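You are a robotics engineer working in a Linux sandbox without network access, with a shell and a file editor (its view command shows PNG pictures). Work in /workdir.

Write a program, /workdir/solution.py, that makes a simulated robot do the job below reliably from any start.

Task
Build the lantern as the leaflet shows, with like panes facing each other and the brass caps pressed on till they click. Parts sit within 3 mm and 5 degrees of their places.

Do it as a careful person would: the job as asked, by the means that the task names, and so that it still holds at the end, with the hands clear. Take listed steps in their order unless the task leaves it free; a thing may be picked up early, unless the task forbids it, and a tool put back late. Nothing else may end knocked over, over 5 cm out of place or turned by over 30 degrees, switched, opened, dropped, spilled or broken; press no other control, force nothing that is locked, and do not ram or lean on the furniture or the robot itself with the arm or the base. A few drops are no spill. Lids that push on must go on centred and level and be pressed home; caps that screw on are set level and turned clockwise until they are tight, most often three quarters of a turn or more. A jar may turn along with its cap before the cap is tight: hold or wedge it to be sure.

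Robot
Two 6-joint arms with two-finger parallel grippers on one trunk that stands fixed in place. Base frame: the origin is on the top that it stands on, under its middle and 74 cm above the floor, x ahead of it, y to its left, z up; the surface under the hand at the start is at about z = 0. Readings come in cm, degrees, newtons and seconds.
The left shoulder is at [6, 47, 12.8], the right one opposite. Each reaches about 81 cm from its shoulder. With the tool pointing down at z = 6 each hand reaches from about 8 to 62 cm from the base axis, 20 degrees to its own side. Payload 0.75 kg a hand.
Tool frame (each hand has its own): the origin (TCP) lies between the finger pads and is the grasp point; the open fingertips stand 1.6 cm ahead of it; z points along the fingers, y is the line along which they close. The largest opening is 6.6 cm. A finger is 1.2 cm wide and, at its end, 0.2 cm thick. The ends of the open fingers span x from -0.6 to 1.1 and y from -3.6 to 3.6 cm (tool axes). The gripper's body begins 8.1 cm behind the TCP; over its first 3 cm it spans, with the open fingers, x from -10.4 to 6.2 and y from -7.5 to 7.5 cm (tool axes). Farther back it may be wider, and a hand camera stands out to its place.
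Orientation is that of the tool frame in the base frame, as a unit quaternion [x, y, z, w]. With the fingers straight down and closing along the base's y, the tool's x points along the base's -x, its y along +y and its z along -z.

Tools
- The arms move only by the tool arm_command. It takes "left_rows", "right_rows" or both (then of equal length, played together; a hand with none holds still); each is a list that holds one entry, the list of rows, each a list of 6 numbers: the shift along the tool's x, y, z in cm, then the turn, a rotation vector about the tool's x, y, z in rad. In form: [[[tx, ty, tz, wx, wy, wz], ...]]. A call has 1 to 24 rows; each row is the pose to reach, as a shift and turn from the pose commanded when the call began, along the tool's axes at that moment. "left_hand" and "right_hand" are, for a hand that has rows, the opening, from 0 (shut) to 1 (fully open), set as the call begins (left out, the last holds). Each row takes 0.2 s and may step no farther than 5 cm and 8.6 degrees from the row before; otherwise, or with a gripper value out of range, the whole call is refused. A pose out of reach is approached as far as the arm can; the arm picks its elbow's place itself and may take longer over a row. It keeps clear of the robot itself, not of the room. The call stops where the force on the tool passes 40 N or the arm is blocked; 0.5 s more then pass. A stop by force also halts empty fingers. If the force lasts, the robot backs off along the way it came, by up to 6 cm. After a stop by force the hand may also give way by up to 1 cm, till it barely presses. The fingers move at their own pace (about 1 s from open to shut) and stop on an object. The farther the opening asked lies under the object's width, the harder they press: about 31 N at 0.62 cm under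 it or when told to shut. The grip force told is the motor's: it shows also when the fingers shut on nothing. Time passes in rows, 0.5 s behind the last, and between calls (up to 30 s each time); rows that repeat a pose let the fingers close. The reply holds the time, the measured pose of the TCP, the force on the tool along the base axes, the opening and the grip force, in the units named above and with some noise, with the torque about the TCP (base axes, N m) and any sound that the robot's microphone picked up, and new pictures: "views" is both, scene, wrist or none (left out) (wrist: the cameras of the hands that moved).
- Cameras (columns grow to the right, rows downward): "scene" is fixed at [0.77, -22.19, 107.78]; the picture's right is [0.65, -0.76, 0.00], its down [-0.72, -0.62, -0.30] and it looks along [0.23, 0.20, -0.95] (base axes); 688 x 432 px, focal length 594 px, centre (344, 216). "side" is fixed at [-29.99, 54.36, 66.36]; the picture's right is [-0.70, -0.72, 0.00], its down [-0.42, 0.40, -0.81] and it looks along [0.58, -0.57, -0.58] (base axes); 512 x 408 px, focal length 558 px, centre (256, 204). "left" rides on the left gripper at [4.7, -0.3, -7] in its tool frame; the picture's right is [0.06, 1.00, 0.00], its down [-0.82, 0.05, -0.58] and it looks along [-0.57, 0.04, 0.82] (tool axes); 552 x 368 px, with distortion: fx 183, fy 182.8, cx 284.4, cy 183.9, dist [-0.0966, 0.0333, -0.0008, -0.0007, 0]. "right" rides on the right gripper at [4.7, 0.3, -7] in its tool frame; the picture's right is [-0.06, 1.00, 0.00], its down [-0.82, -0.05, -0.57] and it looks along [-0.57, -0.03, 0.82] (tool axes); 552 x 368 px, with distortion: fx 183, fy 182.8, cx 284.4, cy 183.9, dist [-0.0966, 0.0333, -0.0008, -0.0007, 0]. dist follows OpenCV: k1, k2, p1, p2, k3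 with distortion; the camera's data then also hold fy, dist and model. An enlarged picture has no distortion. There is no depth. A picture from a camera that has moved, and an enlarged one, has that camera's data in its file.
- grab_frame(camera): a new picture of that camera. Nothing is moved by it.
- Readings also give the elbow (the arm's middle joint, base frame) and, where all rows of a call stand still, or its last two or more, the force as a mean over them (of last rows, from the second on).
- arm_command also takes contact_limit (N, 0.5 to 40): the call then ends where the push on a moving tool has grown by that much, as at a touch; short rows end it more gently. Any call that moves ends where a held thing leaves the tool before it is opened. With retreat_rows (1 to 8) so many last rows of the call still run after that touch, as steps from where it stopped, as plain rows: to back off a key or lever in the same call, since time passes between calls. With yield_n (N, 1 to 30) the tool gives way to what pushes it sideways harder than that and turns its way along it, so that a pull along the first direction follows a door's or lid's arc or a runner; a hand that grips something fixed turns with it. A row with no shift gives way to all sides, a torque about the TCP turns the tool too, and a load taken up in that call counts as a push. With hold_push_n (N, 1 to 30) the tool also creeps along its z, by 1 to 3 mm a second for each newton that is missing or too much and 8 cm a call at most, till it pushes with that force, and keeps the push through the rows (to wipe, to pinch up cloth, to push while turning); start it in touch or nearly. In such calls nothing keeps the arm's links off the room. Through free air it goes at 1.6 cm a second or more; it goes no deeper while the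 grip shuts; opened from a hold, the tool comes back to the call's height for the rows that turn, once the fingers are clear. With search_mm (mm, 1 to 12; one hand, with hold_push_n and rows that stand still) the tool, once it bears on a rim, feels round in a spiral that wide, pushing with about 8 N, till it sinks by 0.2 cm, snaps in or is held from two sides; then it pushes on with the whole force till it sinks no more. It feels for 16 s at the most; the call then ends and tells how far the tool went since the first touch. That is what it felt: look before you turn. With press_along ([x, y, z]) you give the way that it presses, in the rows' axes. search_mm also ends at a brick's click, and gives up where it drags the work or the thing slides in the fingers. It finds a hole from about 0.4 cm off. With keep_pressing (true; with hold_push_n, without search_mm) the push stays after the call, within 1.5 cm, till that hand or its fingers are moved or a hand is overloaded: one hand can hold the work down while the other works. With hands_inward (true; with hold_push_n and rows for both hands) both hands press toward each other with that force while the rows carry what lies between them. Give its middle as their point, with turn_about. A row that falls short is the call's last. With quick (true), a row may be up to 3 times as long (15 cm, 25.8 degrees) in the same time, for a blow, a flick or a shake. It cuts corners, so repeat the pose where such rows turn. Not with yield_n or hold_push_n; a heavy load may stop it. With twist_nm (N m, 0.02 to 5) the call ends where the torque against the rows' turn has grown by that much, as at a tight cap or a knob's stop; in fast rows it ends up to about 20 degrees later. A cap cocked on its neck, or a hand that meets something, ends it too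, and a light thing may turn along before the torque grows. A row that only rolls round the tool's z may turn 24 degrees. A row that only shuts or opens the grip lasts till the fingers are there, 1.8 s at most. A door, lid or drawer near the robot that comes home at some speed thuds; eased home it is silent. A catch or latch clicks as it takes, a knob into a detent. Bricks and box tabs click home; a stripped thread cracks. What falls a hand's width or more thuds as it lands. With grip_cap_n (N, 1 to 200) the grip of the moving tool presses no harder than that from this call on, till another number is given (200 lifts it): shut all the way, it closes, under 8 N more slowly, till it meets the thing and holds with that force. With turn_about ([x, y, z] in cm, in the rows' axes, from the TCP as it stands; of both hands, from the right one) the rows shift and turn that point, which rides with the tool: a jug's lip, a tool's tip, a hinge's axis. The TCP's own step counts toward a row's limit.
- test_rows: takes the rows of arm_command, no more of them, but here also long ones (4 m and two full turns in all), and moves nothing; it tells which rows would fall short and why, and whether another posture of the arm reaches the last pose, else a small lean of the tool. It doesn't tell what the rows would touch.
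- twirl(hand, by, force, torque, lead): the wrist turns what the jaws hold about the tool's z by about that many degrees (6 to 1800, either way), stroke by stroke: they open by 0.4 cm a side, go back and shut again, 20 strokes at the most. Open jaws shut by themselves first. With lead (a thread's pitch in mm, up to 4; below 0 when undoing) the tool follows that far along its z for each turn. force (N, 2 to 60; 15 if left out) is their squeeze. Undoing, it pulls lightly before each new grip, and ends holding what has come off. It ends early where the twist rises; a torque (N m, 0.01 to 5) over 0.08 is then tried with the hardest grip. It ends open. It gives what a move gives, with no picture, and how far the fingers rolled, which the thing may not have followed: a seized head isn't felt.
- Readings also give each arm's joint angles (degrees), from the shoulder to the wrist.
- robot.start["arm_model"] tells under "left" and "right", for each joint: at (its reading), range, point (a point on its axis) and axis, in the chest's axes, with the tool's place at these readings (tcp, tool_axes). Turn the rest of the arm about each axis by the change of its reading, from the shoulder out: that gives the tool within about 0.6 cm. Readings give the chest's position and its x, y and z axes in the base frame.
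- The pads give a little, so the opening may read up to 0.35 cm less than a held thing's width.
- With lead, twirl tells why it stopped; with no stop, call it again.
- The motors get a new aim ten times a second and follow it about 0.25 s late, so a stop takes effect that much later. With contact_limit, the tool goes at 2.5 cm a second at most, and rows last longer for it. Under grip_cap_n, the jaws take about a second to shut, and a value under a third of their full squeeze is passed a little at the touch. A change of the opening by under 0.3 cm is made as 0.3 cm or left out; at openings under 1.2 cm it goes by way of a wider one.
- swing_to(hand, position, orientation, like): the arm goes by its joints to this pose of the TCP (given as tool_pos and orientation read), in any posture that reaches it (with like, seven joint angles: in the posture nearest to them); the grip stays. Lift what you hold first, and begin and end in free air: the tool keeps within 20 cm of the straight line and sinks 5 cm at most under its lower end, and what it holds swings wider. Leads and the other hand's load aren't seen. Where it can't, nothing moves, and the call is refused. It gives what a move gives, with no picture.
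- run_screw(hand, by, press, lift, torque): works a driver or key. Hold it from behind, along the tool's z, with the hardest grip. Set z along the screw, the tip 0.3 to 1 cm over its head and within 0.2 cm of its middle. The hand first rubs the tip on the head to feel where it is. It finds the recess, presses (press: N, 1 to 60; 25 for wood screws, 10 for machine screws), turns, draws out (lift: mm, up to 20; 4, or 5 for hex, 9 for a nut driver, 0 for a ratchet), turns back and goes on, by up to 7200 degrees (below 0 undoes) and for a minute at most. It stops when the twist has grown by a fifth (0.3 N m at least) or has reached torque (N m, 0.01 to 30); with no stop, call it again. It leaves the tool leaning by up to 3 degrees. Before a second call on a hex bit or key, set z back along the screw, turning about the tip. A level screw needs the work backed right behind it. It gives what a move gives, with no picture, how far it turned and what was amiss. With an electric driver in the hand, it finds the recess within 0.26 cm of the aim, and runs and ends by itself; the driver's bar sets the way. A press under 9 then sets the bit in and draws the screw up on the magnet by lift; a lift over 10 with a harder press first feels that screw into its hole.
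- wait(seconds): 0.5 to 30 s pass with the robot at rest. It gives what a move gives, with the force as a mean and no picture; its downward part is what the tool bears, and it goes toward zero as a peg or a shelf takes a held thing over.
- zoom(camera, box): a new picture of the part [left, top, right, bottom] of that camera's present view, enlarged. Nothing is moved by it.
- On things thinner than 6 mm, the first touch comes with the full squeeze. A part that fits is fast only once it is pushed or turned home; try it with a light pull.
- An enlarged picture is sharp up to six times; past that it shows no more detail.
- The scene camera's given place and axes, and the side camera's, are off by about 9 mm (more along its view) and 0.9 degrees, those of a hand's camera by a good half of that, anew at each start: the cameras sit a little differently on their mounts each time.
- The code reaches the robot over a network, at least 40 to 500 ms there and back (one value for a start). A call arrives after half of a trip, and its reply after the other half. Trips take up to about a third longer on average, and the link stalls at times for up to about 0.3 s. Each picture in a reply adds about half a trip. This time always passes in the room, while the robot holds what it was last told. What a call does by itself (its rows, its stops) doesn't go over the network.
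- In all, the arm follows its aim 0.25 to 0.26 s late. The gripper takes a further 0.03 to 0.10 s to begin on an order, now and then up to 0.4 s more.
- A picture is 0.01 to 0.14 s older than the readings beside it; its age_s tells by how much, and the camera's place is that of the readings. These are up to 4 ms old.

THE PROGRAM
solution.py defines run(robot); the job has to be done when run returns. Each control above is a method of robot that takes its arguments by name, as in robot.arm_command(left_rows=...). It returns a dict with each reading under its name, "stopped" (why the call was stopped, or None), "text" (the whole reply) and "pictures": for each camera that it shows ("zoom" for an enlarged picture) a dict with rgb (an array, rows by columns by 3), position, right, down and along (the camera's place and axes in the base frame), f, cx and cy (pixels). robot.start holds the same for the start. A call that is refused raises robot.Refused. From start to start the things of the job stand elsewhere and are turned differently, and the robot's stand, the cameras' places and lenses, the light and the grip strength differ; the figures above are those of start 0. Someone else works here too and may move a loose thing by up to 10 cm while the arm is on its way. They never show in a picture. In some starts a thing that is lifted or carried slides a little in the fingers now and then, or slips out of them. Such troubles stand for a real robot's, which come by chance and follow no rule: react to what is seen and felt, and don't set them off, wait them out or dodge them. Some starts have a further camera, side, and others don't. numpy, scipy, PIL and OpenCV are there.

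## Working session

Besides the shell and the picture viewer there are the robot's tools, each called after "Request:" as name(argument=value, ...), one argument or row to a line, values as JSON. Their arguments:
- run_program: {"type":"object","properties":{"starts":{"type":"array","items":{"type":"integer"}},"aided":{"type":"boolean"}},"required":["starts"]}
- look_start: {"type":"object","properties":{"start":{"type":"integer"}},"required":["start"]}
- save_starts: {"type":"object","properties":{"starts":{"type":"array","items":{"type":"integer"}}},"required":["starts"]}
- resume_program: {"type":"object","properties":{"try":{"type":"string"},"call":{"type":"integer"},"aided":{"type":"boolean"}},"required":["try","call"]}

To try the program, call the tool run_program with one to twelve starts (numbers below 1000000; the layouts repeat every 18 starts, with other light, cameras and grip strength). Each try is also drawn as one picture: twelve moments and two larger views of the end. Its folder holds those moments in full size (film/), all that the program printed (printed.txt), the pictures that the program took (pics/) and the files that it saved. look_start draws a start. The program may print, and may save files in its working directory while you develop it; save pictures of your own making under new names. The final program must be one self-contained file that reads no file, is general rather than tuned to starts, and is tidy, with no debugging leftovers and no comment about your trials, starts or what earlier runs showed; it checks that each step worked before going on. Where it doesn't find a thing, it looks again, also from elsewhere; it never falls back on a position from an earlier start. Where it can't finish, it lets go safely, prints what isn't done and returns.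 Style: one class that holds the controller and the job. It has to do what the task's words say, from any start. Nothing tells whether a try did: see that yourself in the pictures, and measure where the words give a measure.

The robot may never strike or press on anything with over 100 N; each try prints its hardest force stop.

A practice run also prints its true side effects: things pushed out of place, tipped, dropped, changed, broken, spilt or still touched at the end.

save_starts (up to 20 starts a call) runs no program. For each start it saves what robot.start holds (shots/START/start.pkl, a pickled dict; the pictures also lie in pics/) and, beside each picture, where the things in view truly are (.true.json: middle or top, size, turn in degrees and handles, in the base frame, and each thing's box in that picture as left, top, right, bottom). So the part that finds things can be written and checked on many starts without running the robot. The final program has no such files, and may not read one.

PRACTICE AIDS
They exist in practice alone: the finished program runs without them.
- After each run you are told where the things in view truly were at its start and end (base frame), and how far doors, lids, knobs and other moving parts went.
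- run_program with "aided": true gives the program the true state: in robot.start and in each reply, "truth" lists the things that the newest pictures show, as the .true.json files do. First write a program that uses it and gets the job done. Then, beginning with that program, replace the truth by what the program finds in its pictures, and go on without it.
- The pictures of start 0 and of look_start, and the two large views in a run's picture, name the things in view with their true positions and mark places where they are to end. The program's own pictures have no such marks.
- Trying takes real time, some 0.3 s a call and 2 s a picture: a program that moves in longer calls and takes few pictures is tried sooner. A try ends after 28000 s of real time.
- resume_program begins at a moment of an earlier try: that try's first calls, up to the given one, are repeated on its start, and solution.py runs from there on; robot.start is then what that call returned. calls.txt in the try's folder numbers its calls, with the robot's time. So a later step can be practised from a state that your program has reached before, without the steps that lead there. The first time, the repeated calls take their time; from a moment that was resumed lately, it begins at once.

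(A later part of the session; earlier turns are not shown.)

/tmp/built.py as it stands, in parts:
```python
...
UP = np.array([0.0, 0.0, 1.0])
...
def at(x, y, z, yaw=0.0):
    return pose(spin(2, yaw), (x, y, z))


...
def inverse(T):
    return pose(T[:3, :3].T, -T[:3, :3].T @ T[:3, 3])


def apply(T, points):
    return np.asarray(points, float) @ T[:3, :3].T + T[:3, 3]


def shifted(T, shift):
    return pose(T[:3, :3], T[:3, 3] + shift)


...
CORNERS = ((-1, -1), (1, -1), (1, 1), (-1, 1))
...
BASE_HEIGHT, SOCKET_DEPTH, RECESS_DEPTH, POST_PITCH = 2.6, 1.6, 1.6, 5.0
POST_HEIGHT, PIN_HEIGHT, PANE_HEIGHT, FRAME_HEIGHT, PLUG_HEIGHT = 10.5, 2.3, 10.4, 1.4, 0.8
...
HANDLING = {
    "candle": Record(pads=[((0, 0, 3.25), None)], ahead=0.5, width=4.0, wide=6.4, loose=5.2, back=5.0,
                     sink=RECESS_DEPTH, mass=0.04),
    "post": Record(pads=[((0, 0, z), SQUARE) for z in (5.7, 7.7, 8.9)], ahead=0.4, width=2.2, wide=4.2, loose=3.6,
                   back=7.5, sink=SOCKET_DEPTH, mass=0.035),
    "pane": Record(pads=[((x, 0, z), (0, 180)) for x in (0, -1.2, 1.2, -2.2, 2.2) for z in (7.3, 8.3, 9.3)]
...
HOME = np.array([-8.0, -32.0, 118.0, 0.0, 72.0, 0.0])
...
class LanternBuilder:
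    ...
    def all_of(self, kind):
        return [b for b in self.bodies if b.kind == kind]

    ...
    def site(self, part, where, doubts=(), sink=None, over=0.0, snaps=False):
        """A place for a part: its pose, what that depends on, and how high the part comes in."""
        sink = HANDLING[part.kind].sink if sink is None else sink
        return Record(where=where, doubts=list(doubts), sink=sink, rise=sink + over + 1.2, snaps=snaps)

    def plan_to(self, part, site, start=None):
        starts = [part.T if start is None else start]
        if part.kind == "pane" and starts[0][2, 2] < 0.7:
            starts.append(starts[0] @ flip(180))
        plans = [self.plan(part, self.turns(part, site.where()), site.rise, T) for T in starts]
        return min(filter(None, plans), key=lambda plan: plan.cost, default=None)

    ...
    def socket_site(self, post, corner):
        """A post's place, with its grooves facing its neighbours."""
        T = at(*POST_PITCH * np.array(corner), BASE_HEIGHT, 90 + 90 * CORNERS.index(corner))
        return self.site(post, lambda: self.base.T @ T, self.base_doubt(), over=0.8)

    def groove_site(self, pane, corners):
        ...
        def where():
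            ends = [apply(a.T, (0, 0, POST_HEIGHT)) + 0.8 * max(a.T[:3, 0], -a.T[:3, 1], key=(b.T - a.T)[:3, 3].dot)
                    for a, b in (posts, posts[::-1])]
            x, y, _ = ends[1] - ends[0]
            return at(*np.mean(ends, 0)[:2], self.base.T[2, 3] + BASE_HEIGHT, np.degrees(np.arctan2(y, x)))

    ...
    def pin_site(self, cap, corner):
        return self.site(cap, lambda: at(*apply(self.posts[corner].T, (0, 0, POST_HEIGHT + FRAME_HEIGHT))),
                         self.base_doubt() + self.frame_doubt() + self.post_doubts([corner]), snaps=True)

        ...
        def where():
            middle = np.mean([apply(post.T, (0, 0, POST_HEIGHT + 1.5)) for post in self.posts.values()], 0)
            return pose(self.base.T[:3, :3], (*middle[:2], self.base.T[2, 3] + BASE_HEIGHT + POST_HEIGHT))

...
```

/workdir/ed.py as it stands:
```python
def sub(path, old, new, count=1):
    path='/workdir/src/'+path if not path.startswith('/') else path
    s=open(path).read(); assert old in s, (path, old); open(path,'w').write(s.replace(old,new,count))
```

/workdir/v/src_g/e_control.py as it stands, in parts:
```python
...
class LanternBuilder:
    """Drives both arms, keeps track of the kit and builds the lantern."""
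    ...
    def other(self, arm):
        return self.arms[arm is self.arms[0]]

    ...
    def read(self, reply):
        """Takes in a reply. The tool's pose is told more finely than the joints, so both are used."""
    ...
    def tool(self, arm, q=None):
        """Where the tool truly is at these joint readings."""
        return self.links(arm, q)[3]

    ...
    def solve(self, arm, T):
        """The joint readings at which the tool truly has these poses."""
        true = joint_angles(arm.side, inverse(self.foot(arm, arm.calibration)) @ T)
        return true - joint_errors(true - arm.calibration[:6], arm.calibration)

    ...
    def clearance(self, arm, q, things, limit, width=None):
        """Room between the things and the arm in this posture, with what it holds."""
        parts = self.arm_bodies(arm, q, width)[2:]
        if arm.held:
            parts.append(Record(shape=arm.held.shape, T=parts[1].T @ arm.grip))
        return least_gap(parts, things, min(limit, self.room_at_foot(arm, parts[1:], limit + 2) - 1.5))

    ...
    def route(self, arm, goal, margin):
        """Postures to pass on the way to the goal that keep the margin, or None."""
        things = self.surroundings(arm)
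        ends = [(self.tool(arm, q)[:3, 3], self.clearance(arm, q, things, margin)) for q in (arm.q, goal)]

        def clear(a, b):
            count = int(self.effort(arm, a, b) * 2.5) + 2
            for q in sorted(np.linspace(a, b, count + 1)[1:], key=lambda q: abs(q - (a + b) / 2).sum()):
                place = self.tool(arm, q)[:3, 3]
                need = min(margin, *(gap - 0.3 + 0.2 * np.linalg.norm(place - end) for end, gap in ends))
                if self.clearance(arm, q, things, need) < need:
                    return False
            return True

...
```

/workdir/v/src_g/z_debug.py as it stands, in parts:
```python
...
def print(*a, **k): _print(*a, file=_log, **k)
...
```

```bash
cd /workdir; sed -n 520,600p runs/045_start251/log.txt | cut -c1-220; time python3 t46.py
```

```text
  <post_hand> t=1228..1232 cpu 0.5 -> True
  [162] t=1232 left 0.72/207 d0.15 right 0.61/492 d0.15 scene 0.77/352 d0.80 side 0.80/361 d0.13 | cap 0.67/169 [-0.1  -0.03  0.02 -0.09  0.45 -0.06] base 0.00/0 [0. 0. 0. 0. 0. 0.] frame 0.77/614 [ 0.05 -0.01  0.01  0.0
  <settle> t=1232..1235 cpu 0.0 -> 0.09869215764265184
  <settle> t=1235..1236 cpu 0.0 -> 0.03407324839368728
  [163] t=1236 left 0.62/216 d0.07 right 0.63/464 d0.16 scene 0.78/354 d0.90 side 0.80/376 d0.12 | cap 0.59/178 [ 0.01  0.01 -0.02  0.04  0.24  0.03] base 0.00/0 [0. 0. 0. 0. 0. 0.] frame 0.77/613 [-0.01 -0.    0.01 -0. 
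  <settle> t=1236..1239 cpu 0.0 -> 0.06301103708458655
   entered [ 0.1  -0.15 -0.72] [ 2.9 -5.2  9.8]
   press 6 [-4.88  4.76 16.33] [ 2.9 -4.2 10. ]
   press 9 [-4.92  4.75 16.3 ] [ 1.4 -0.8 13.4]
  !! t=1244 None ['heard: snap']
   press 12 [-4.99  4.81 16.2 ] [ 4.2 -6.4 18.9]
  <press> t=1242..1245 cpu 0.0 -> None
  <put> t=1215..1245 cpu 3.7 -> True
  <fit> t=1196..1249 cpu 10.9 -> True
STATE 624 t=1249
FIT cap [-14.51 -19.98   0.84] ('right', np.float64(5.92), array([-0.  , -0.98, -0.21]), array([ 0.  ,  0.21, -0.98]))
REARRANGE cap [-14.51 -19.98   0.84] [-10.  -14.    1.4] [0. 0. 1.] right 8.62 [-0.   -0.72 -0.69]
  <travel> t=1249..1293 cpu 0.6 -> True
  [164] t=1293 right 0.50/358 d0.15 | cap 0.61/33 [-0.02  0.01 -0.01 -0.02  0.08 -0.38]
   inspect cap 0.61 0.84
  <settle> t=1293..1295 cpu 0.0 -> 0.1496477068575032
  <settle> t=1295..1298 cpu 0.0 -> 0.22469865495586466
  !! t=1299 stopped in row 1 (right hand): the force on the tool passed its limit at 50 N (the readings are from after the stop); the commanded pose is now the measured one ['stopped in row 1 (right hand): the force on t
   shut 3.77
  <take> t=1249..1303 cpu 1.1 -> False
  <post_hand> t=1303..1306 cpu 0.6 -> True
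  [165] t=1306 scene 0.82/90 d0.27 side 0.74/137 d0.04 right 0.69/267 d0.14 | 
   likeliest cap 1 score 0.97 tint 0.82 [-15.52 -20.1    0.9 ] [-1.   -0.01  0.04] ['scene', 'side', 'right']
   likeliest cap 14 score 0.99 tint 0.84 [-15.53 -20.1    0.92] [-1.   -0.01  0.06] ['scene', 'side', 'right']
   likeliest cap 1 score 0.97 tint 0.84 [-15.53 -20.1    0.92] [-1.   -0.01  0.06] ['scene', 'side', 'right']
  <examine> t=1303..1306 cpu 3.5 -> True
  <search> t=1303..1306 cpu 3.5 -> True
FIT cap [-14.53 -20.09   0.85] ('right', np.float64(4.51), array([ 0.19, -0.96, -0.21]), array([-0.04,  0.2 , -0.98]))
REARRANGE cap [-14.53 -20.09   0.85] [-10.  -14.    1.4] [0. 0. 1.] right 8.23 [ 0.02 -0.72 -0.69]
  <travel> t=1306..1345 cpu 0.3 -> True
  [169] t=1345 right 0.76/204 d0.08 | cap 0.60/37 [-0.03 -0.06 -0.01 -0.05 -0.23  0.16]
   inspect cap 0.60 0.96
  <settle> t=1345..1347 cpu 0.0 -> 0.0658136908891387
  <settle> t=1347..1349 cpu 0.0 -> 0.06296925581438512
   shut 1.7
  <take> t=1306..1350 cpu 0.7 -> True
  !! t=1355 stopped in row 14 (right hand): the force on the tool passed its limit at 42 N (the readings are from after the stop); the commanded pose is now the measured one ['stopped in row 14 (right hand): the force on
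  <travel> t=1352..1356 cpu 0.2 -> False
  <travel> t=1356..1360 cpu 0.5 -> True
  <post_hand> t=1360..1372 cpu 1.1 -> True
  [170] t=1372 left 0.57/119 d0.11 right 0.70/202 d0.10 side 0.63/274 d0.02 | cap 0.44/118 [ 0.11 -0.08  0.08 -0.56 -0.96  0.03]
  [171] t=1372 left 0.59/122 d0.10 right 0.74/203 d0.10 side 0.66/267 d0.04 | cap 0.52/119 [  0.52  -0.34   0.11  -6.77 -12.39   0.28]
  <settle> t=1372..1376 cpu 0.0 -> 0.13983757522632181
  <settle> t=1376..1377 cpu 0.0 -> 0.07301198697806989
  [172] t=1377 left 0.67/107 d0.10 right 0.70/194 d0.12 scene 0.66/403 d0.55 | cap 0.58/133 [ 0.06  0.01 -0.03  0.05 -0.61 -0.01]
  <settle> t=1377..1379 cpu 0.0 -> 0.06012597983949378
   entered [ 0.02  0.01 -1.07] [-2.3 -1.7  3. ]
  [173] t=1382 left 0.71/99 d0.08 right 0.71/188 d0.07 scene 0.64/411 d0.56 | cap 0.55/125 [-0.03 -0.02 -0.12  0.56  1.14  0.01]
   down [0.1  0.05 0.07] [ 5.1 -0.6  8.9]
  <put> t=1352..1382 cpu 4.8 -> True
  [174] t=1388 left 0.68/394 d0.13 right 0.71/255 d0.15 scene 0.67/403 d0.58 side 0.78/325 d0.07 | cap 0.70/148 [0.24 0.01 0.06 0.01 0.3  0.06]
   sits cap 0.70 [ 0.24  0.01  0.06  0.01  0.3  -0.  ]
  <sits> t=1388..1388 cpu 1.3 -> True
FIT cap [ -9.76 -13.99   1.46] ('right', np.float64(0.81), array([ 0., -0., -1.]), array([-0.71,  0.7 , -0.  ]))
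  <travel> t=1388..1411 cpu 1.0 -> True
  [175] t=1411 right 0.69/156 d0.13 | cap 0.64/34 [-0.02 -0.03 -0.01 -0.07  0.37 -0.01]
   inspect cap 0.64 0.96
  <settle> t=1411..1413 cpu 0.0 -> 0.03757489612802468
  <settle> t=1413..1414 cpu 0.0 -> 0.03436273960661041
   shut 1.68
  <take> t=1388..1416 cpu 1.4 -> True
  <travel> t=1418..1430 cpu 0.6 -> True
  <post_hand> t=1430..1435 cpu 0.6 -> True
  [176] t=1435 left 0.65/216 d0.12 right 0.57/303 d0.10 side 0.77/393 d0.13 | cap 0.70/130 [ 0.04 -0.04  0.05  0.13  0.11 -0.02] base 0.00/0 [0. 0. 0. 0. 0. 0.] frame 0.73/430 [-0.02  0.03 -0.01 -0.04 -0.    0.16] post 0
  <settle> t=1435..1437 cpu 0.0 -> 0.12185735255953103
  <settle> t=1437..1438 cpu 0.0 -> 0.03640239276527008
  [177] t=1438 left 0.62/264 d0.09 right 0.53/241 d0.11 side 0.76/388 d0.10 | cap 0.65/136 [-0.01  0.02 -0.01  0.1   0.05 -0.02] base 0.00/0 [0. 0. 0. 0. 0. 0.] frame 0.69/412 [-0.01  0.02 -0.02 -0.03  0.03  0.03] post 0
  <settle> t=1438..1440 cpu 0.0 -> 0.06480713795328512
   entered [ 0.01 -0.01 -0.71] [14.8 14.   5.9]
   press 6 [ 5.05 -4.96 16.33] [ 1.   0.6 10.5]
   press 9 [ 5.07 -4.95 16.3 ] [ 6.4  6.6 19. ]
  !! t=1446 None ['heard: snap']
   press 12 [ 5.07 -5.   16.19] [ 6.6  7.2 24.1]
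  <press> t=1443..1446 cpu 0.0 -> None
  <put> t=1418..1446 cpu 2.5 -> True
  <fit> t=1249..1451 cpu 116.2 -> True
cost 8.61784551565855 z [ 0.69  0.02 -0.73] x [-0.73 -0.02 -0.69] q [ 95.92  -1.81 154.97 -59.65  52.39 143.12] fingers 0.19 body 1.61 fore 5.00 self 4.28 foot 0.56 fric 13
2
    [ 96.  -8. 154. -55.  56. 135.] [-16.3 -20.    4.1] fingers 1.19 body 3.35 fore 5.00 self 4.28 foot 0.85 held 0.94 fric 13
    [ 95.  -7. 152. -54.  57. 127.] [-16.1 -19.6   4.3] fingers 1.30 body 4.12 fore 5.00 self 4.48 foot 1.59 held 1.15 fric 13
    [ 94.  -6. 151. -53.  59. 120.] [-15.8 -19.3   4.5] fingers 1.40 body 4.75 fore 5.00 self 4.77 foot 2.28 held 1.34 fric 12
    [ 94.  -5. 149. -52.  60. 112.] [-15.6 -18.9   4.7] fingers 1.51 body 5.00 fore 5.00 self 4.98 foot 2.76 held 1.50 fric 12
    [ 93.  -4. 147. -52.  61. 105.] [-15.3 -18.6   4.9] fingers 1.52 body 4.55 fore 5.00 self 5.00 foot 3.91 held 1.65 fric 12
    [ 92.  -3. 146. -51.  62.  97.] [-15.1 -18.2   5. ] fingers 1.48 body 4.92 fore 5.00 self 5.63 foot 4.75 held 1.78 fric 12
    [ 91.  -2. 144. -50.  63.  89.] [-14.8 -17.9   5.2] fingers 1.69 body 5.00 fore 5.00 self 6.43 foot 5.02 held 1.89 fric 12
    [ 91.  -1. 142. -49.  64.  82.] [-14.6 -17.6   5.3] fingers 1.78 body 5.00 fore 5.00 self 7.37 foot 5.48 held 1.99 fric 11
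    [ 90.   0. 141. -48.  65.  74.] [-14.3 -17.3   5.4] fingers 1.91 body 4.98 fore 5.00 self 8.46 foot 6.35 held 2.06 fric 11
    [ 89.   1. 139. -48.  66.  66.] [-14.1 -17.    5.5] fingers 2.09 body 4.54 fore 5.00 self 9.00 foot 7.41 held 2.13 fric 11
    [ 88.   2. 137. -47.  67.  59.] [-13.8 -16.7   5.6] fingers 2.24 body 4.06 fore 5.00 self 9.00 foot 8.25 held 2.19 fric 11
    [ 87.   3. 136. -46.  68.  51.] [-13.6 -16.4   5.7] fingers 2.24 body 4.19 fore 5.00 self 9.00 foot 8.88 held 2.24 fric 11
    [ 87.   4. 134. -45.  69.  43.] [-13.3 -16.1   5.8] fingers 2.52 body 4.92 fore 5.00 self 9.00 foot 9.00 held 2.29 fric 11
    [ 86.   6. 132. -44.  70.  36.] [-13.1 -15.8   5.9] fingers 2.55 body 4.79 fore 5.00 self 9.00 foot 9.00 held 2.33 fric 11
    [ 85.   7. 131. -44.  71.  28.] [-12.8 -15.6   5.9] fingers 2.57 body 3.66 fore 5.00 self 9.00 foot 9.00 held 2.37 fric 11
    [ 84.   8. 129. -43.  73.  21.] [-12.6 -15.3   6. ] fingers 2.61 body 3.29 fore 5.00 self 9.00 foot 9.00 held 2.41 fric 11
    [ 84.   9. 128. -42.  74.  13.] [-12.3 -15.    6. ] fingers 2.65 body 3.32 fore 5.00 self 9.00 foot 9.00 held 2.45 fric 11
    [ 83.  10. 126. -41.  75.   5.] [-12.1 -14.8   6.1] fingers 2.70 body 3.30 fore 5.00 self 9.00 foot 9.00 held 2.49 fric 11
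    [ 82.  11. 124. -40.  76.  -2.] [-11.9 -14.6   6.1] fingers 2.76 body 3.27 fore 5.00 self 9.00 foot 9.00 held 2.53 fric 11
    [ 81.  12. 123. -40.  77. -10.] [-11.6 -14.3   6.1] fingers 2.74 body 2.74 fore 5.00 self 9.00 foot 9.00 held 2.58 fric 11
    [ 81.  13. 121. -39.  78. -18.] [-11.4 -14.1   6.1] fingers 2.89 body 2.13 fore 5.00 self 9.00 foot 9.00 held 2.63 fric 11
    [ 80.  14. 119. -38.  79. -25.] [-11.1 -13.8   6.1] fingers 2.96 body 1.66 fore 5.00 self 9.00 foot 9.00 held 2.68 fric 11
    [ 79.  15. 118. -37.  80. -33.] [-10.9 -13.6   6.1] fingers 3.04 body 1.10 fore 5.00 self 9.00 foot 9.00 held 2.74 fric 11
    [ 78.  16. 116. -36.  81. -41.] [-10.6 -13.4   6. ] fingers 3.13 body 1.16 fore 5.00 self 9.00 foot 9.00 held 2.80 fric 11
cost 8.770057075240324 z [ 0.59  0.01 -0.81] x [0.81 0.02 0.59] q [ 89.82  -6.41 154.36 -53.61  47.32 -48.89] fingers 0.22 body 2.19 fore 5.00 self 5.14 foot 0.56 fric 13
2
    [ 90. -12. 153. -48.  52. -57.] [-16.2 -20.    4.2] fingers 1.26 body 4.13 fore 5.00 self 5.17 foot 0.87 held 0.94 fric 13
    [ 90. -11. 152. -48.  53. -50.] [-16.  -19.8   4.4] fingers 1.32 body 3.55 fore 5.00 self 5.40 foot 1.55 held 1.11 fric 13
    [ 89. -10. 150. -48.  54. -44.] [-15.8 -19.5   4.5] fingers 1.41 body 3.20 fore 5.00 self 5.39 foot 2.42 held 1.26 fric 13
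    [ 89.  -9. 149. -48.  55. -38.] [-15.6 -19.2   4.7] fingers 1.50 body 3.92 fore 5.00 self 5.20 foot 3.12 held 1.41 fric 12
    [ 89.  -8. 148. -47.  56. -32.] [-15.3 -19.    4.8] fingers 1.59 body 4.26 fore 5.00 self 5.14 foot 3.61 held 1.55 fric 12
    [ 88.  -7. 147. -47.  57. -26.] [-15.1 -18.7   4.9] fingers 1.59 body 4.75 fore 5.00 self 5.44 foot 3.81 held 1.67 fric 12
    [ 88.  -6. 146. -47.  58. -19.] [-14.9 -18.5   5.1] fingers 1.56 body 5.00 fore 5.00 self 5.83 foot 3.68 held 1.79 fric 12
    [ 88.  -5. 144. -46.  59. -13.] [-14.7 -18.3   5.2] fingers 1.53 body 5.00 fore 5.00 self 6.32 foot 3.60 held 1.89 fric 12
    [ 87.  -4. 143. -46.  60.  -7.] [-14.5 -18.    5.3] fingers 1.50 body 5.00 fore 5.00 self 6.87 foot 3.74 held 1.98 fric 12
    [ 87.  -3. 142. -46.  61.  -1.] [-14.3 -17.8   5.4] fingers 1.75 body 5.00 fore 5.00 self 7.03 foot 4.18 held 2.06 fric 12
    [ 87.  -2. 141. -46.  62.   6.] [-14.1 -17.6   5.5] fingers 1.81 body 5.00 fore 5.00 self 8.29 foot 4.97 held 2.13 fric 11
    [ 87.  -1. 140. -45.  64.  12.] [-13.9 -17.3   5.6] fingers 1.93 body 5.00 fore 5.00 self 8.53 foot 5.67 held 2.20 fric 11
    [ 86.  -0. 138. -45.  65.  18.] [-13.7 -17.1   5.7] fingers 2.22 body 4.97 fore 5.00 self 8.88 foot 6.28 held 2.26 fric 11
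    [ 86.   1. 137. -45.  66.  24.] [-13.6 -16.9   5.7] fingers 2.35 body 4.62 fore 5.00 self 9.00 foot 6.63 held 2.30 fric 11
    [ 86.   2. 136. -45.  67.  31.] [-13.4 -16.7   5.8] fingers 2.44 body 5.00 fore 5.00 self 9.00 foot 7.39 held 2.34 fric 11
    [ 85.   3. 135. -44.  68.  37.] [-13.2 -16.5   5.9] fingers 2.53 body 5.00 fore 5.00 self 9.00 foot 8.19 held 2.38 fric 11
    [ 85.   4. 134. -44.  69.  43.] [-13.  -16.3   5.9] fingers 2.62 body 4.13 fore 5.00 self 9.00 foot 9.00 held 2.41 fric 11
    [ 85.   5. 132. -44.  70.  49.] [-12.8 -16.    6. ] fingers 2.66 body 3.20 fore 5.00 self 9.00 foot 9.00 held 2.44 fric 11
    [ 85.   6. 131. -43.  71.  55.] [-12.7 -15.8   6. ] fingers 2.67 body 2.64 fore 5.00 self 9.00 foot 9.00 held 2.46 fric 11
    [ 84.   7. 130. -43.  72.  62.] [-12.5 -15.6   6. ] fingers 2.68 body 2.29 fore 5.00 self 9.00 foot 9.00 held 2.48 fric 11
    [ 84.   8. 129. -43.  73.  68.] [-12.4 -15.4   6.1] fingers 2.70 body 2.14 fore 5.00 self 9.00 foot 9.00 held 2.50 fric 11
    [ 84.   9. 128. -43.  74.  74.] [-12.2 -15.3   6.1] fingers 2.71 body 1.99 fore 5.00 self 9.00 foot 9.00 held 2.52 fric 11
    [ 83.  10. 126. -42.  75.  80.] [-12.  -15.1   6.1] fingers 2.73 body 1.85 fore 5.00 self 9.00 foot 9.00 held 2.55 fric 11
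    [ 83.  11. 125. -42.  76.  87.] [-11.9 -14.9   6.1] fingers 2.76 body 1.52 fore 5.00 self 9.00 foot 9.00 held 2.57 fric 11
    [ 83.  12. 124. -42.  77.  93.] [-11.7 -14.7   6.1] fingers 2.78 body 1.29 fore 5.00 self 9.00 foot 9.00 held 2.59 fric 11
    [ 82.  13. 123. -41.  78.  99.] [-11.6 -14.5   6.1] fingers 2.81 body 1.44 fore 5.00 self 9.00 foot 9.00 held 2.61 fric 11
    [ 82.  14. 122. -41.  79. 105.] [-11.5 -14.3   6.1] fingers 2.85 body 1.48 fore 5.00 self 9.00 foot 9.00 held 2.63 fric 11
    [ 82.  15. 121. -41.  80. 112.] [-11.3 -14.2   6.1] fingers 2.88 body 1.98 fore 5.00 self 9.00 foot 9.00 held 2.65 fric 11
    [ 82.  16. 119. -41.  82. 118.] [-11.2 -14.    6.1] fingers 2.92 body 2.09 fore 5.00 self 9.00 foot 9.00 held 2.68 fric 11
    [ 81.  17. 118. -40.  83. 124.] [-11.  -13.8   6. ] fingers 2.97 body 2.04 fore 5.00 self 9.00 foot 9.00 held 2.70 fric 11
    [ 81.  18. 117. -40.  84. 130.] [-10.9 -13.6   6. ] fingers 3.01 body 2.01 fore 5.00 self 9.00 foot 9.00 held 2.73 fric 11
    [ 81.  19. 116. -40.  85. 137.] [-10.8 -13.5   6. ] fingers 3.06 body 1.77 fore 5.00 self 9.00 foot 9.00 held 2.77 fric 11
    [ 80.  20. 115. -40.  86. 143.] [-10.7 -13.3   5.9] fingers 3.11 body 1.27 fore 5.00 self 9.00 foot 9.00 held 2.80 fric 11
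real	0m3.030s
user	0m3.009s
sys	0m0.165s
```

```bash
cd /workdir; grep -n "t=13[45]\|^ *6[3-5][0-9] " runs/045_start251/calls.txt | cut -c1-200 | head -40; sed -n 1,138p src/d_arm.py
```

```text
630:630 1296.3 s arm_command
631:631 1297.3 s arm_command
632:632 1298.3 s arm_command
633:633 1299.2 s arm_command
634:634 1300.0 s swing_to
635:635 1301.2 s arm_command
636:636 1302.8 s arm_command
637:637 1302.9 s zoom
638:638 1303.1 s zoom
639:639 1306.5 s arm_command
640:640 1306.6 s zoom
641:641 1342.1 s arm_command
642:642 1345.0 s arm_command
643:643 1345.1 s zoom
644:644 1346.8 s arm_command
645:645 1348.6 s arm_command
646:646 1350.2 s arm_command
647:647 1352.0 s arm_command
648:648 1355.4 s arm_command
649:649 1356.3 s swing_to
650:650 1360.4 s arm_command
651:651 1366.8 s arm_command
652:652 1371.8 s arm_command
653:653 1371.9 s zoom
654:654 1372.1 s zoom
655:655 1372.2 s zoom
656:656 1376.0 s arm_command
657:657 1377.0 s arm_command
658:658 1377.1 s zoom
659:659 1377.2 s zoom
# ---------------------------------------------------------------- the arms

SHOULDER = np.array([6.0, 47.0, 12.8])
UPPER_ARM, FOREARM, WRIST_TO_TCP = np.array([5.955, 0.0, 30.0]), 30.0, 19.98
JOINT_RANGE = np.array([[-110, -70, 24, -125, 12, -170], [110, 66, 165, 125, 122, 170]], float)
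HOME = np.array([-8.0, -32.0, 118.0, 0.0, 72.0, 0.0])
FULL_OPENING = 6.6
STIFFNESS = np.array([0.75, 3.6, 3.6, 1.0, 1.0, 1.0])  # N m per degree
HAND_CENTRE = np.array([-1.5, 0.0, -13.0])

# Weight and friction keep each joint behind its aim. The factors of `lead_terms` are learnt while
# the arms move; they start from these values and deviations.
LEAD_FACTORS = np.array([[0.02, 0, 0.13, 0], [0.17, -0.0305, 0.28, 0.0164], [-0.05, -0.013, 0.25, 0.006],
                         [0.03, -0.045, 0.11, 0], [0.02, -0.038, 0.13, 0], [0, 0, 0.06, 0]])
LEAD_DEVIATIONS = np.array([[0.05, 0, 0.05, 0], [0.2, 0.008, 0.15, 0.005], [0.15, 0.006, 0.1, 0.004],
                            [0.06, 0.015, 0.05, 0.005], [0.06, 0.015, 0.05, 0.005], [0.05, 0.01, 0.04, 0]])

# An arm's calibration: joint offsets, sag of shoulder and elbow, then the shift and turn of the
# arm's foot and of its camera. These are their deviations before anything has been seen.
CALIBRATION_PRIOR = np.r_[1.6, 1.1, 1.1, 3.5, 1.6, 3.0, 0.3, 0.3, 2.0, 2.0, 0.4, 0.15, 0.15, 0.5, [0.5] * 3, [0.5] * 3]

LINK_SHAPES = [
    shape([box((-8, 6), (-6, 6), (-10, 4))], grain=3),
    shape([box((-2.5, 2.5), (-5, 5), (0, 30)), box((-2.5, 9), (-5.5, 5.5), (25, 33.5))], grain=3),
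    shape([box((-3, 3), (-5, 5), (0, 12)), box((-2.8, 2.8), (-3.5, 3.5), (12, 32))], grain=2),
    shape([box((-3.8, 2.8), (-7.5, 7.5), (-10.5, -7.5)), box((2.8, 6.2), (-1.2, 1.2), (-10, -7.4)),
           box((-11.5, -3.8), (-2.4, 2.4), (-14.5, -9.3)), box((-4.2, 2.2), (-3.2, 3.2), (-22, -10.5))], grain=1.2),
]
FINGERS = [shape([hull([(x, side * y, z) for xs, ys, z in (((-0.6, 0.6), (0, 0.25), 1.55),
                                                           ((-3.0, 2.2), (0.6, 2.6), -5.5),
                                                           ((-3.0, 2.2), (0.8, 2.8), -7.5))
                        for x in xs for y in ys])], grain=0.5) for side in (-1, 1)]
FOOT_ZONE = shape([turned((11, -12.8), (11, -5.3), (10.7, -5), sides=16)], grain=2)
FIXED_ROBOT = shape([turned((5.5, 0), (5.5, 7)), hull(np.vstack([ring(3, 7, sides=8), ring(3, 60, (-15, 0), 8)]))]
                    + [hull(np.vstack([ring(11.5, z, (6, y), 8) for z in (0, 3)])) for y in (-47, 47)], grain=2)


def stack_poses(R, p):
    T = np.zeros(np.broadcast_shapes(R.shape[:-2], p.shape[:-1]) + (4, 4))
    T[..., :3, :3], T[..., :3, 3], T[..., 3, 3] = R, p, 1
    return T


def small_poses(x):
    """Poses from shifts and small turns in degrees."""
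    return stack_poses(spin(0, x[..., 3]) @ spin(1, x[..., 4]) @ spin(2, x[..., 5]), x[..., :3])


def link_poses(side, q):
    """Turret, upper arm, forearm and tool as seen from the shoulder; side is -1 for the left arm."""
    q = np.asarray(q, float)
    turret = spin(2, side * q[..., 0])
    upper = turret @ spin(1, q[..., 1])
    fore = upper @ spin(1, q[..., 2])
    tool = fore @ spin(2, side * q[..., 3]) @ spin(1, q[..., 4]) @ spin(2, side * q[..., 5])
    elbow = upper @ UPPER_ARM
    tcp = elbow + FOREARM * fore[..., 2] + WRIST_TO_TCP * tool[..., 2]
    return [stack_poses(R, p) for R, p in ((turret, 0 * tcp), (upper, 0 * tcp), (fore, elbow), (tool, tcp))]


def tool_jacobian(side, q):
    """Shift (cm) and turn (rad) of the tool for a degree of each joint."""
    return offset(link_poses(side, q + 0.01 * np.eye(6))[3], link_poses(side, q)[3]).T * 100


def joint_angles(side, T):
    """The joints for tool poses seen from the shoulder, with the elbow up; NaN where out of reach."""
    x, y, z = np.moveaxis(T[..., :3, 3] - WRIST_TO_TCP * T[..., :3, 2], -1, 0)
    upper, crank = np.linalg.norm(UPPER_ARM), np.arctan2(UPPER_ARM[0], UPPER_ARM[2])
    cosine = (x * x + y * y + z * z - upper ** 2 - FOREARM ** 2) / (2 * upper * FOREARM)
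    bend = np.arccos(np.where(abs(cosine) < 1, cosine, np.nan))
    swing = np.degrees(np.arctan2(y, x))
    lift = np.degrees(np.arctan2(np.hypot(x, y), z) - crank
                      - np.arctan2(FOREARM * np.sin(bend), upper + FOREARM * np.cos(bend)))
    elbow = np.degrees(bend + crank)
    M = spin(1, -lift - elbow) @ spin(2, -swing) @ T[..., :3, :3]
    wrist = np.degrees([np.arctan2(M[..., 1, 2], M[..., 0, 2]), np.arccos(np.clip(M[..., 2, 2], -1, 1)),
                        np.arctan2(M[..., 2, 1], -M[..., 2, 0])])
    return np.stack([side * swing, lift, elbow, side * wrist[0], wrist[1], side * wrist[2]], -1)


def leverage(q):
    """How far ahead the wrist is of the shoulder and of the elbow."""
    lift, pitch = np.radians(q[..., 1]), np.radians(q[..., 1] + q[..., 2])
    fore = FOREARM * np.sin(pitch)
    return UPPER_ARM[0] * np.cos(lift) + UPPER_ARM[2] * np.sin(lift) + fore, fore


def joint_errors(q, calibration):
    """True joint angles minus those that are read."""
    reach, fore = leverage(q)
    return (calibration[..., :6] + np.eye(6)[1] * (calibration[..., 6] * (reach - 40) / 20)[..., None]
            + np.eye(6)[2] * (calibration[..., 7] * (fore - 28) / 20)[..., None])


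def lever_arms(side, q, point=HAND_CENTRE):
    """How far a point of the tool sinks for a radian of each joint: the lever of a weight there."""
    tools = link_poses(side, q[..., None, :] + np.vstack([np.zeros(6), 0.01 * np.eye(6)]))[3]
    height = (tools @ np.r_[point, 1])[..., 2]
    return (height[..., :1] - height[..., 1:]) / np.radians(0.01)


def lead_terms(side, q, directions):
    """What the lead of an aim over its joint depends on, for joints that move in these directions."""
    lever = lever_arms(side, q)
    return np.stack([np.ones_like(lever), lever, directions + 0 * lever, directions * abs(lever)], -1)


def strain(q):
    """How awkward postures are: stretched, near a joint's end or with a straight wrist."""
    low, high = JOINT_RANGE
    ease = np.minimum((q - low) / (10, 10, 25, 50, 25, 15), (high - q) / (10, 10, 10, 50, 10, 15))
    cost = (np.maximum(1 - ease, 0) ** 2).sum(-1)
    return np.where((ease >= 0).all(-1), cost, np.inf)


def gap_between(a, b, limit):
    """The least distance between two bodies, negative where they overlap, and the limit at most."""
    for one, other in ((a, b), (b, a)):
        relative = inverse(other.T) @ one.T
        centre, points = apply(relative, one.shape.centre), None
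        for solid in other.shape.solids:
            if depth_outside(solid, centre) < one.shape.radius + limit:
                points = apply(relative, one.shape.points) if points is None else points
                limit = min(limit, depth_outside(solid, points).min())
    return limit


def least_gap(these, those, limit):
    if these and those:
        centres = [np.array([apply(b.T, b.shape.centre) for b in group]) for group in (these, those)]
        apart = (np.linalg.norm(centres[0][:, None] - centres[1], axis=2)
                 - np.add.outer([b.shape.radius for b in these], [b.shape.radius for b in those]))
        for i, j in np.argwhere(apart < limit):
            limit = gap_between(these[i], those[j], limit)
    return limit
```

```bash
cd /workdir; cat > e1.py <<'EOF'
from ed import sub
sub('e_control.py', '''        ends = [(self.tool(arm, q)[:3, 3], self.clearance(arm, q, things, margin)) for q in (arm.q, goal)]
''', '''        marks = np.array([(0, 0, 0), (-6, 0, -9)])
        ends = [(apply(self.tool(arm, q), marks), self.clearance(arm, q, things, margin)) for q in (arm.q, goal)]
''')
sub('e_control.py', '''                place = self.tool(arm, q)[:3, 3]
                need = min(margin, *(gap - 0.3 + 0.2 * np.linalg.norm(place - end) for end, gap in ends))
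''', '''                now = apply(self.tool(arm, q), marks)
                need = min(margin, *(gap - 0.3 + 0.2 * np.linalg.norm(now - end, axis=1).max() for end, gap in ends))
''')
sub('e_control.py', '''        """Postures to pass on the way to the goal that keep the margin, or None."""
''', '''        """Postures to pass on the way to the goal, or None. The room kept grows from both ends up to the margin."""
''')
EOF
PYTHONPATH=. python3 e1.py; rm e1.py; python3 t46.py | awk 'NR<400' | cut -c1-150 | head -70; cat mock.py
```

```text
cost 8.61784551565855 z [ 0.69  0.02 -0.73] x [-0.73 -0.02 -0.69] q [ 95.92  -1.81 154.97 -59.65  52.39 143.12] fingers 0.19 body 1.61 fore 5.00 self 
2
    [ 96.  -8. 154. -55.  56. 135.] [-16.3 -20.    4.1] fingers 1.19 body 3.35 fore 5.00 self 4.28 foot 0.85 held 0.94 fric 13
    [ 95.  -7. 152. -54.  57. 127.] [-16.1 -19.6   4.3] fingers 1.30 body 4.12 fore 5.00 self 4.48 foot 1.59 held 1.15 fric 13
    [ 94.  -6. 151. -53.  59. 120.] [-15.8 -19.3   4.5] fingers 1.40 body 4.75 fore 5.00 self 4.77 foot 2.28 held 1.34 fric 12
    [ 94.  -5. 149. -52.  60. 112.] [-15.6 -18.9   4.7] fingers 1.51 body 5.00 fore 5.00 self 4.98 foot 2.76 held 1.50 fric 12
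    [ 93.  -4. 147. -52.  61. 105.] [-15.3 -18.6   4.9] fingers 1.52 body 4.55 fore 5.00 self 5.00 foot 3.91 held 1.65 fric 12
    [ 92.  -3. 146. -51.  62.  97.] [-15.1 -18.2   5. ] fingers 1.48 body 4.92 fore 5.00 self 5.63 foot 4.75 held 1.78 fric 12
    [ 91.  -2. 144. -50.  63.  89.] [-14.8 -17.9   5.2] fingers 1.69 body 5.00 fore 5.00 self 6.43 foot 5.02 held 1.89 fric 12
    [ 91.  -1. 142. -49.  64.  82.] [-14.6 -17.6   5.3] fingers 1.78 body 5.00 fore 5.00 self 7.37 foot 5.48 held 1.99 fric 11
    [ 90.   0. 141. -48.  65.  74.] [-14.3 -17.3   5.4] fingers 1.91 body 4.98 fore 5.00 self 8.46 foot 6.35 held 2.06 fric 11
    [ 89.   1. 139. -48.  66.  66.] [-14.1 -17.    5.5] fingers 2.09 body 4.54 fore 5.00 self 9.00 foot 7.41 held 2.13 fric 11
    [ 88.   2. 137. -47.  67.  59.] [-13.8 -16.7   5.6] fingers 2.24 body 4.06 fore 5.00 self 9.00 foot 8.25 held 2.19 fric 11
    [ 87.   3. 136. -46.  68.  51.] [-13.6 -16.4   5.7] fingers 2.24 body 4.19 fore 5.00 self 9.00 foot 8.88 held 2.24 fric 11
    [ 87.   4. 134. -45.  69.  43.] [-13.3 -16.1   5.8] fingers 2.52 body 4.92 fore 5.00 self 9.00 foot 9.00 held 2.29 fric 11
    [ 86.   6. 132. -44.  70.  36.] [-13.1 -15.8   5.9] fingers 2.55 body 4.79 fore 5.00 self 9.00 foot 9.00 held 2.33 fric 11
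    [ 85.   7. 131. -44.  71.  28.] [-12.8 -15.6   5.9] fingers 2.57 body 3.66 fore 5.00 self 9.00 foot 9.00 held 2.37 fric 11
    [ 84.   8. 129. -43.  73.  21.] [-12.6 -15.3   6. ] fingers 2.61 body 3.29 fore 5.00 self 9.00 foot 9.00 held 2.41 fric 11
    [ 84.   9. 128. -42.  74.  13.] [-12.3 -15.    6. ] fingers 2.65 body 3.32 fore 5.00 self 9.00 foot 9.00 held 2.45 fric 11
    [ 83.  10. 126. -41.  75.   5.] [-12.1 -14.8   6.1] fingers 2.70 body 3.30 fore 5.00 self 9.00 foot 9.00 held 2.49 fric 11
    [ 82.  11. 124. -40.  76.  -2.] [-11.9 -14.6   6.1] fingers 2.76 body 3.27 fore 5.00 self 9.00 foot 9.00 held 2.53 fric 11
    [ 81.  12. 123. -40.  77. -10.] [-11.6 -14.3   6.1] fingers 2.74 body 2.74 fore 5.00 self 9.00 foot 9.00 held 2.58 fric 11
    [ 81.  13. 121. -39.  78. -18.] [-11.4 -14.1   6.1] fingers 2.89 body 2.13 fore 5.00 self 9.00 foot 9.00 held 2.63 fric 11
    [ 80.  14. 119. -38.  79. -25.] [-11.1 -13.8   6.1] fingers 2.96 body 1.66 fore 5.00 self 9.00 foot 9.00 held 2.68 fric 11
    [ 79.  15. 118. -37.  80. -33.] [-10.9 -13.6   6.1] fingers 3.04 body 1.10 fore 5.00 self 9.00 foot 9.00 held 2.74 fric 11
    [ 78.  16. 116. -36.  81. -41.] [-10.6 -13.4   6. ] fingers 3.13 body 1.16 fore 5.00 self 9.00 foot 9.00 held 2.80 fric 11
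cost 8.770057075240324 z [ 0.59  0.01 -0.81] x [0.81 0.02 0.59] q [ 89.82  -6.41 154.36 -53.61  47.32 -48.89] fingers 0.22 body 2.19 fore 5.00 self 5.
3
    [ 90. -12. 153. -48.  52. -57.] [-16.2 -20.    4.2] fingers 1.26 body 4.13 fore 5.00 self 5.17 foot 0.87 held 0.94 fric 13
    [ 90. -12. 152. -48.  53. -51.] [-16.  -19.7   4.5] fingers 1.43 body 3.69 fore 5.00 self 5.37 foot 1.53 held 1.22 fric 13
    [ 89. -11. 151. -48.  54. -46.] [-15.8 -19.4   4.8] fingers 1.64 body 3.30 fore 5.00 self 5.36 foot 2.29 held 1.49 fric 13
    [ 89. -11. 150. -48.  55. -40.] [-15.6 -19.2   5. ] fingers 1.86 body 3.80 fore 5.00 self 5.23 foot 3.01 held 1.76 fric 12
    [ 89. -10. 149. -47.  56. -35.] [-15.4 -18.9   5.3] fingers 2.08 body 4.36 fore 5.00 self 4.95 foot 3.54 held 2.03 fric 12
    [ 89. -10. 148. -47.  57. -29.] [-15.2 -18.6   5.6] fingers 2.17 body 4.86 fore 5.00 self 5.17 foot 4.06 held 2.28 fric 12
    [ 88.  -9. 146. -47.  58. -23.] [-15.1 -18.4   5.8] fingers 2.26 body 5.00 fore 5.00 self 5.36 foot 4.09 held 2.54 fric 12
    [ 88.  -9. 145. -47.  58. -18.] [-14.9 -18.1   6.1] fingers 2.35 body 5.00 fore 5.00 self 5.93 foot 3.98 held 2.79 fric 12
    [ 88.  -8. 144. -46.  59. -12.] [-14.7 -17.9   6.3] fingers 2.45 body 5.00 fore 5.00 self 6.61 foot 3.81 held 3.02 fric 12
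    [ 87.  -8. 143. -46.  60.  -7.] [-14.5 -17.6   6.6] fingers 2.63 body 5.00 fore 5.00 self 7.14 foot 4.23 held 3.25 fric 12
    [ 87.  -7. 142. -46.  61.  -1.] [-14.3 -17.4   6.9] fingers 2.50 body 5.00 fore 5.00 self 7.43 foot 4.53 held 3.48 fric 12
    [ 87.  -7. 141. -46.  62.   4.] [-14.1 -17.1   7.1] fingers 3.02 body 5.00 fore 5.00 self 8.38 foot 5.00 held 3.71 fric 12
    [ 87.  -6. 140. -45.  63.  10.] [-14.  -16.9   7.4] fingers 3.11 body 5.00 fore 5.00 self 8.91 foot 5.74 held 3.94 fric 12
    [ 86.  -6. 139. -45.  64.  15.] [-13.8 -16.7   7.6] fingers 3.74 body 5.00 fore 5.00 self 9.00 foot 6.67 held 4.17 fric 11
    [ 86.  -5. 138. -45.  65.  21.] [-13.6 -16.4   7.9] fingers 4.12 body 4.69 fore 5.00 self 9.00 foot 7.05 held 4.34 fric 11
    [ 86.  -5. 137. -45.  66.  26.] [-13.5 -16.2   8.1] fingers 4.71 body 5.00 fore 5.00 self 9.00 foot 7.29 held 4.27 fric 11
    [ 86.  -4. 136. -44.  67.  32.] [-13.3 -16.    8.4] fingers 4.78 body 5.00 fore 5.00 self 9.00 foot 8.17 held 4.45 fric 11
    [ 85.  -4. 135. -44.  68.  37.] [-13.1 -15.8   8.6] fingers 4.76 body 5.00 fore 5.00 self 9.00 foot 9.00 held 4.33 fric 11
    [ 85.  -3. 134. -44.  69.  43.] [-13.  -15.6   8.9] fingers 4.79 body 5.00 fore 5.00 self 9.00 foot 9.00 held 4.53 fric 11
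    [ 85.  -3. 134. -44.  69.  43.] [-13.  -15.6   8.9] fingers 4.79 body 5.00 fore 5.00 self 9.00 foot 9.00 held 4.53 fric 11
    [ 85.  -2. 132. -44.  70.  49.] [-12.8 -15.4   8.8] fingers 4.68 body 4.74 fore 5.00 self 9.00 foot 9.00 held 4.32 fric 11
    [ 85.  -0. 131. -43.  71.  55.] [-12.6 -15.3   8.6] fingers 4.42 body 4.19 fore 5.00 self 9.00 foot 9.00 held 4.18 fric 11
    [ 84.   1. 130. -43.  72.  62.] [-12.5 -15.1   8.5] fingers 4.52 body 3.69 fore 5.00 self 9.00 foot 9.00 held 4.30 fric 11
    [ 84.   3. 129. -43.  73.  68.] [-12.3 -14.9   8.4] fingers 4.14 body 3.44 fore 5.00 self 9.00 foot 9.00 held 3.87 fric 11
    [ 84.   4. 128. -43.  74.  74.] [-12.1 -14.8   8.2] fingers 4.45 body 2.96 fore 5.00 self 9.00 foot 9.00 held 4.24 fric 11
    [ 83.   6. 126. -42.  75.  80.] [-12.  -14.6   8.1] fingers 4.14 body 2.52 fore 5.00 self 9.00 foot 9.00 held 3.98 fric 11
    [ 83.   7. 125. -42.  76.  87.] [-11.8 -14.5   7.9] fingers 4.16 body 2.57 fore 5.00 self 9.00 foot 9.00 held 3.97 fric 11
    [ 83.   8. 124. -42.  77.  93.] [-11.7 -14.3   7.7] fingers 4.39 body 2.41 fore 5.00 self 9.00 foot 9.00 held 4.17 fric 11
    [ 82.  10. 123. -41.  78.  99.] [-11.6 -14.2   7.5] fingers 4.24 body 2.11 fore 5.00 self 9.00 foot 9.00 held 3.95 fric 11
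    [ 82.  11. 122. -41.  79. 105.] [-11.4 -14.1   7.3] fingers 4.08 body 2.33 fore 5.00 self 9.00 foot 9.00 held 3.85 fric 11
    [ 82.  13. 121. -41.  80. 112.] [-11.3 -13.9   7.1] fingers 3.92 body 2.67 fore 5.00 self 9.00 foot 9.00 held 3.68 fric 11
    [ 82.  14. 119. -41.  82. 118.] [-11.2 -13.8   6.9] fingers 3.76 body 2.62 fore 5.00 self 9.00 foot 9.00 held 3.51 fric 11
    [ 81.  16. 118. -40.  83. 124.] [-11.  -13.7   6.7] fingers 3.60 body 1.97 fore 5.00 self 9.00 foot 9.00 held 3.33 fric 11
    [ 81.  17. 117. -40.  84. 130.] [-10.9 -13.5   6.4] fingers 3.44 body 1.97 fore 5.00 self 9.00 foot 9.00 held 3.16 fric 11
    [ 81.  19. 116. -40.  85. 137.] [-10.8 -13.4   6.2] fingers 3.28 body 1.53 fore 5.00 self 9.00 foot 9.00 held 2.98 fric 11
    [ 80.  20. 115. -40.  86. 143.] [-10.7 -13.3   5.9] fingers 3.11 body 1.27 fore 5.00 self 9.00 foot 9.00 held 2.80 fric 11
# kinematic stand-in for the robot, for planner tests
import pickle,json,glob,time,sys,os
src=''.join(open(f).read() for f in sorted(glob.glob('/workdir/src/[a-y]_*.py')))
exec(compile(src,'built','exec')); open('/tmp/built.py','w').write(src)
np.set_printoptions(precision=2,suppress=True,linewidth=200)
def truths(s):
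    th={}
    for f in sorted(glob.glob(f'/workdir/shots/{s}/pics/*.true.json')):
        for t in json.load(open(f))['things']: th[(t['name'],tuple(t['centre']))]=t
    return list(th.values())
def overlay(view,bodies,sc=1,step=4,col=(0,255,0),im=None):
    if im is None: im=cv2.resize(view.rgb[:,:,::-1],None,fx=sc,fy=sc,interpolation=cv2.INTER_CUBIC)
    for b in bodies:
        p,d=visible_edges(view,b,bodies,step)
        for u in project(view,apply(b.T,p))*sc: im[int(u[1]),int(u[0])]=col
    return im
def tile(ims,cols):
    h=max(i.shape[0] for i in ims); w=max(i.shape[1] for i in ims)
    out=np.zeros((h*((len(ims)+cols-1)//cols),w*cols,3),np.uint8)
    for k,i in enumerate(ims): out[k//cols*h:k//cols*h+i.shape[0],k%cols*w:k%cols*w+i.shape[1]]=i
    return out
def deg6(o): return np.r_[o[:3],np.degrees(o[3:])]
def fatten(v):
    v.image=cv2.GaussianBlur(np.sqrt(v.rgb.astype(np.float32)+4),(0,0),0.7); v.maps={}; return v
def builder(s):
    return LanternBuilder(Record(start=pickle.load(open(f'/workdir/shots/{s%18}/start.pkl','rb'))))
def loose(s):
    th=truths(s%18); b=np.array([t for t in th if t['name']=='lantern base'][0]['centre'])*[1,1,0]
    L=[Record(kind=t['name'].split()[-1],c=np.array(t['centre'])-b,tilt=t['tilt'],yaw=t['yaw']) for t in th if t['name'] in('battery candle','brass cap','lantern lid')]
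    if s%18==15: L.append(Record(kind='cap',c=np.array([44.4,-32.7,1.0])-b,tilt=0,yaw=0))
    return L
```

```bash
cd /workdir; cat > t47.py <<'EOF'
exec(open('mock.py').read())
import re
old=open('v/src_g/e_control.py').read()
ns=dict(globals()); exec(old,ns); old_route=ns['LanternBuilder'].route
def load(f):
    me=LanternBuilder.__new__(LanternBuilder); vars(me).update(pickle.load(open(f,'rb'))); return me
tot=np.zeros((2,6),int); tm=np.zeros(2)
for run in sys.argv[1:]:
  for f in sorted(glob.glob(run+'/st/*.pkl'))[:-1]:
    me=load(f)
    posts=[p for p in me.all_of('post') if not p.placed]; panes=[p for p in me.all_of('pane') if not p.placed]
    caps=[c for c in me.caps if not c.placed]
    if not me.candle.placed: part=me.candle; site=me.site(part,lambda: me.base.T@at(0,0,BASE_HEIGHT-RECESS_DEPTH))
    elif posts: part=posts[0]; site=me.socket_site(part,[c for c in ((1, -1), (-1, -1), (1, 1), (-1, 1)) if c not in me.posts][0])
    elif panes: part=max(panes,key=lambda p:p.T[1,3]); site=me.groove_site(part,(((-1, 1), (1, 1)), ((1, -1), (1, 1)), ((-1, -1), (1, -1)), ((-1, -1), (-1, 1)))[4-len(panes)])
    elif not me.frame.placed: part=me.frame; site=me.site(part,lambda: me.base.T@at(0,0,BASE_HEIGHT+POST_HEIGHT))
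    elif caps:
        part=caps[0]; free=[c for c in CORNERS if all(np.linalg.norm((k.T-me.pin_site(part,c).where())[:3,3])>1 for k in me.caps)]; site=me.pin_site(part,free[0])
    else: part=me.lid; site=me.site(part,lambda: me.frame.T@at(0,0,FRAME_HEIGHT-PLUG_HEIGHT),over=1.5)
    p=me.plan_to(part,site)
    if not p: continue
    arm=p.arm; h=HANDLING[part.kind]; T=p.start@p.grasp; me.other(arm).q=HOME.copy()
    res=[]
    def both(goal):
        for k,r in enumerate((old_route,LanternBuilder.route)):
            t0=time.process_time(); s=r(me,arm,goal,2.5); tm[k]+=time.process_time()-t0
            tot[k,0 if s is None else len(s)]+=1; res.append(s and len(s))
    both(me.solve(arm,T@p.skew@at(0,0,-h.back)))
    arm.q=me.solve(arm,shifted(T,p.lift*UP)); arm.width=h.width; arm.held=part; arm.grip=inverse(p.grasp)
    both(me.solve(arm,shifted(p.goal@p.grasp,site.rise*UP)))
    if None in res: print(f,part.kind,res,flush=True)
print(tot,tm)
EOF
(timeout 560 python3 t47.py runs/045_start25[0134] > /tmp/a.txt 2>&1 &) ; timeout 560 python3 t47.py runs/045_start25[5678] > /tmp/b.txt 2>&1; sleep 5; cat /tmp/a.txt /tmp/b.txt
```

```text
runs/045_start251/st/0594.pkl cap [4, 4, None, None]
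runs/045_start253/st/0414.pkl cap [4, 4, None, None]
runs/045_start253/st/0459.pkl cap [4, 4, 4, None]
[[ 0  0  2 48 62  0]
 [ 0  0  2 46 64  0]] [17.21 17.4 ]
```

```bash
sleep 45; cat /tmp/a.txt; echo; cat /tmp/b.txt; pgrep -f t47
```

```text
runs/045_start251/st/0594.pkl cap [4, 4, None, None]
runs/045_start253/st/0414.pkl cap [4, 4, None, None]
runs/045_start253/st/0459.pkl cap [4, 4, 4, None]
[[ 2  0  2 50 56  0]
 [ 3  0  2 48 57  0]] [23.33 25.4 ]

[[ 0  0  2 48 62  0]
 [ 0  0  2 46 64  0]] [17.21 17.4 ]
```

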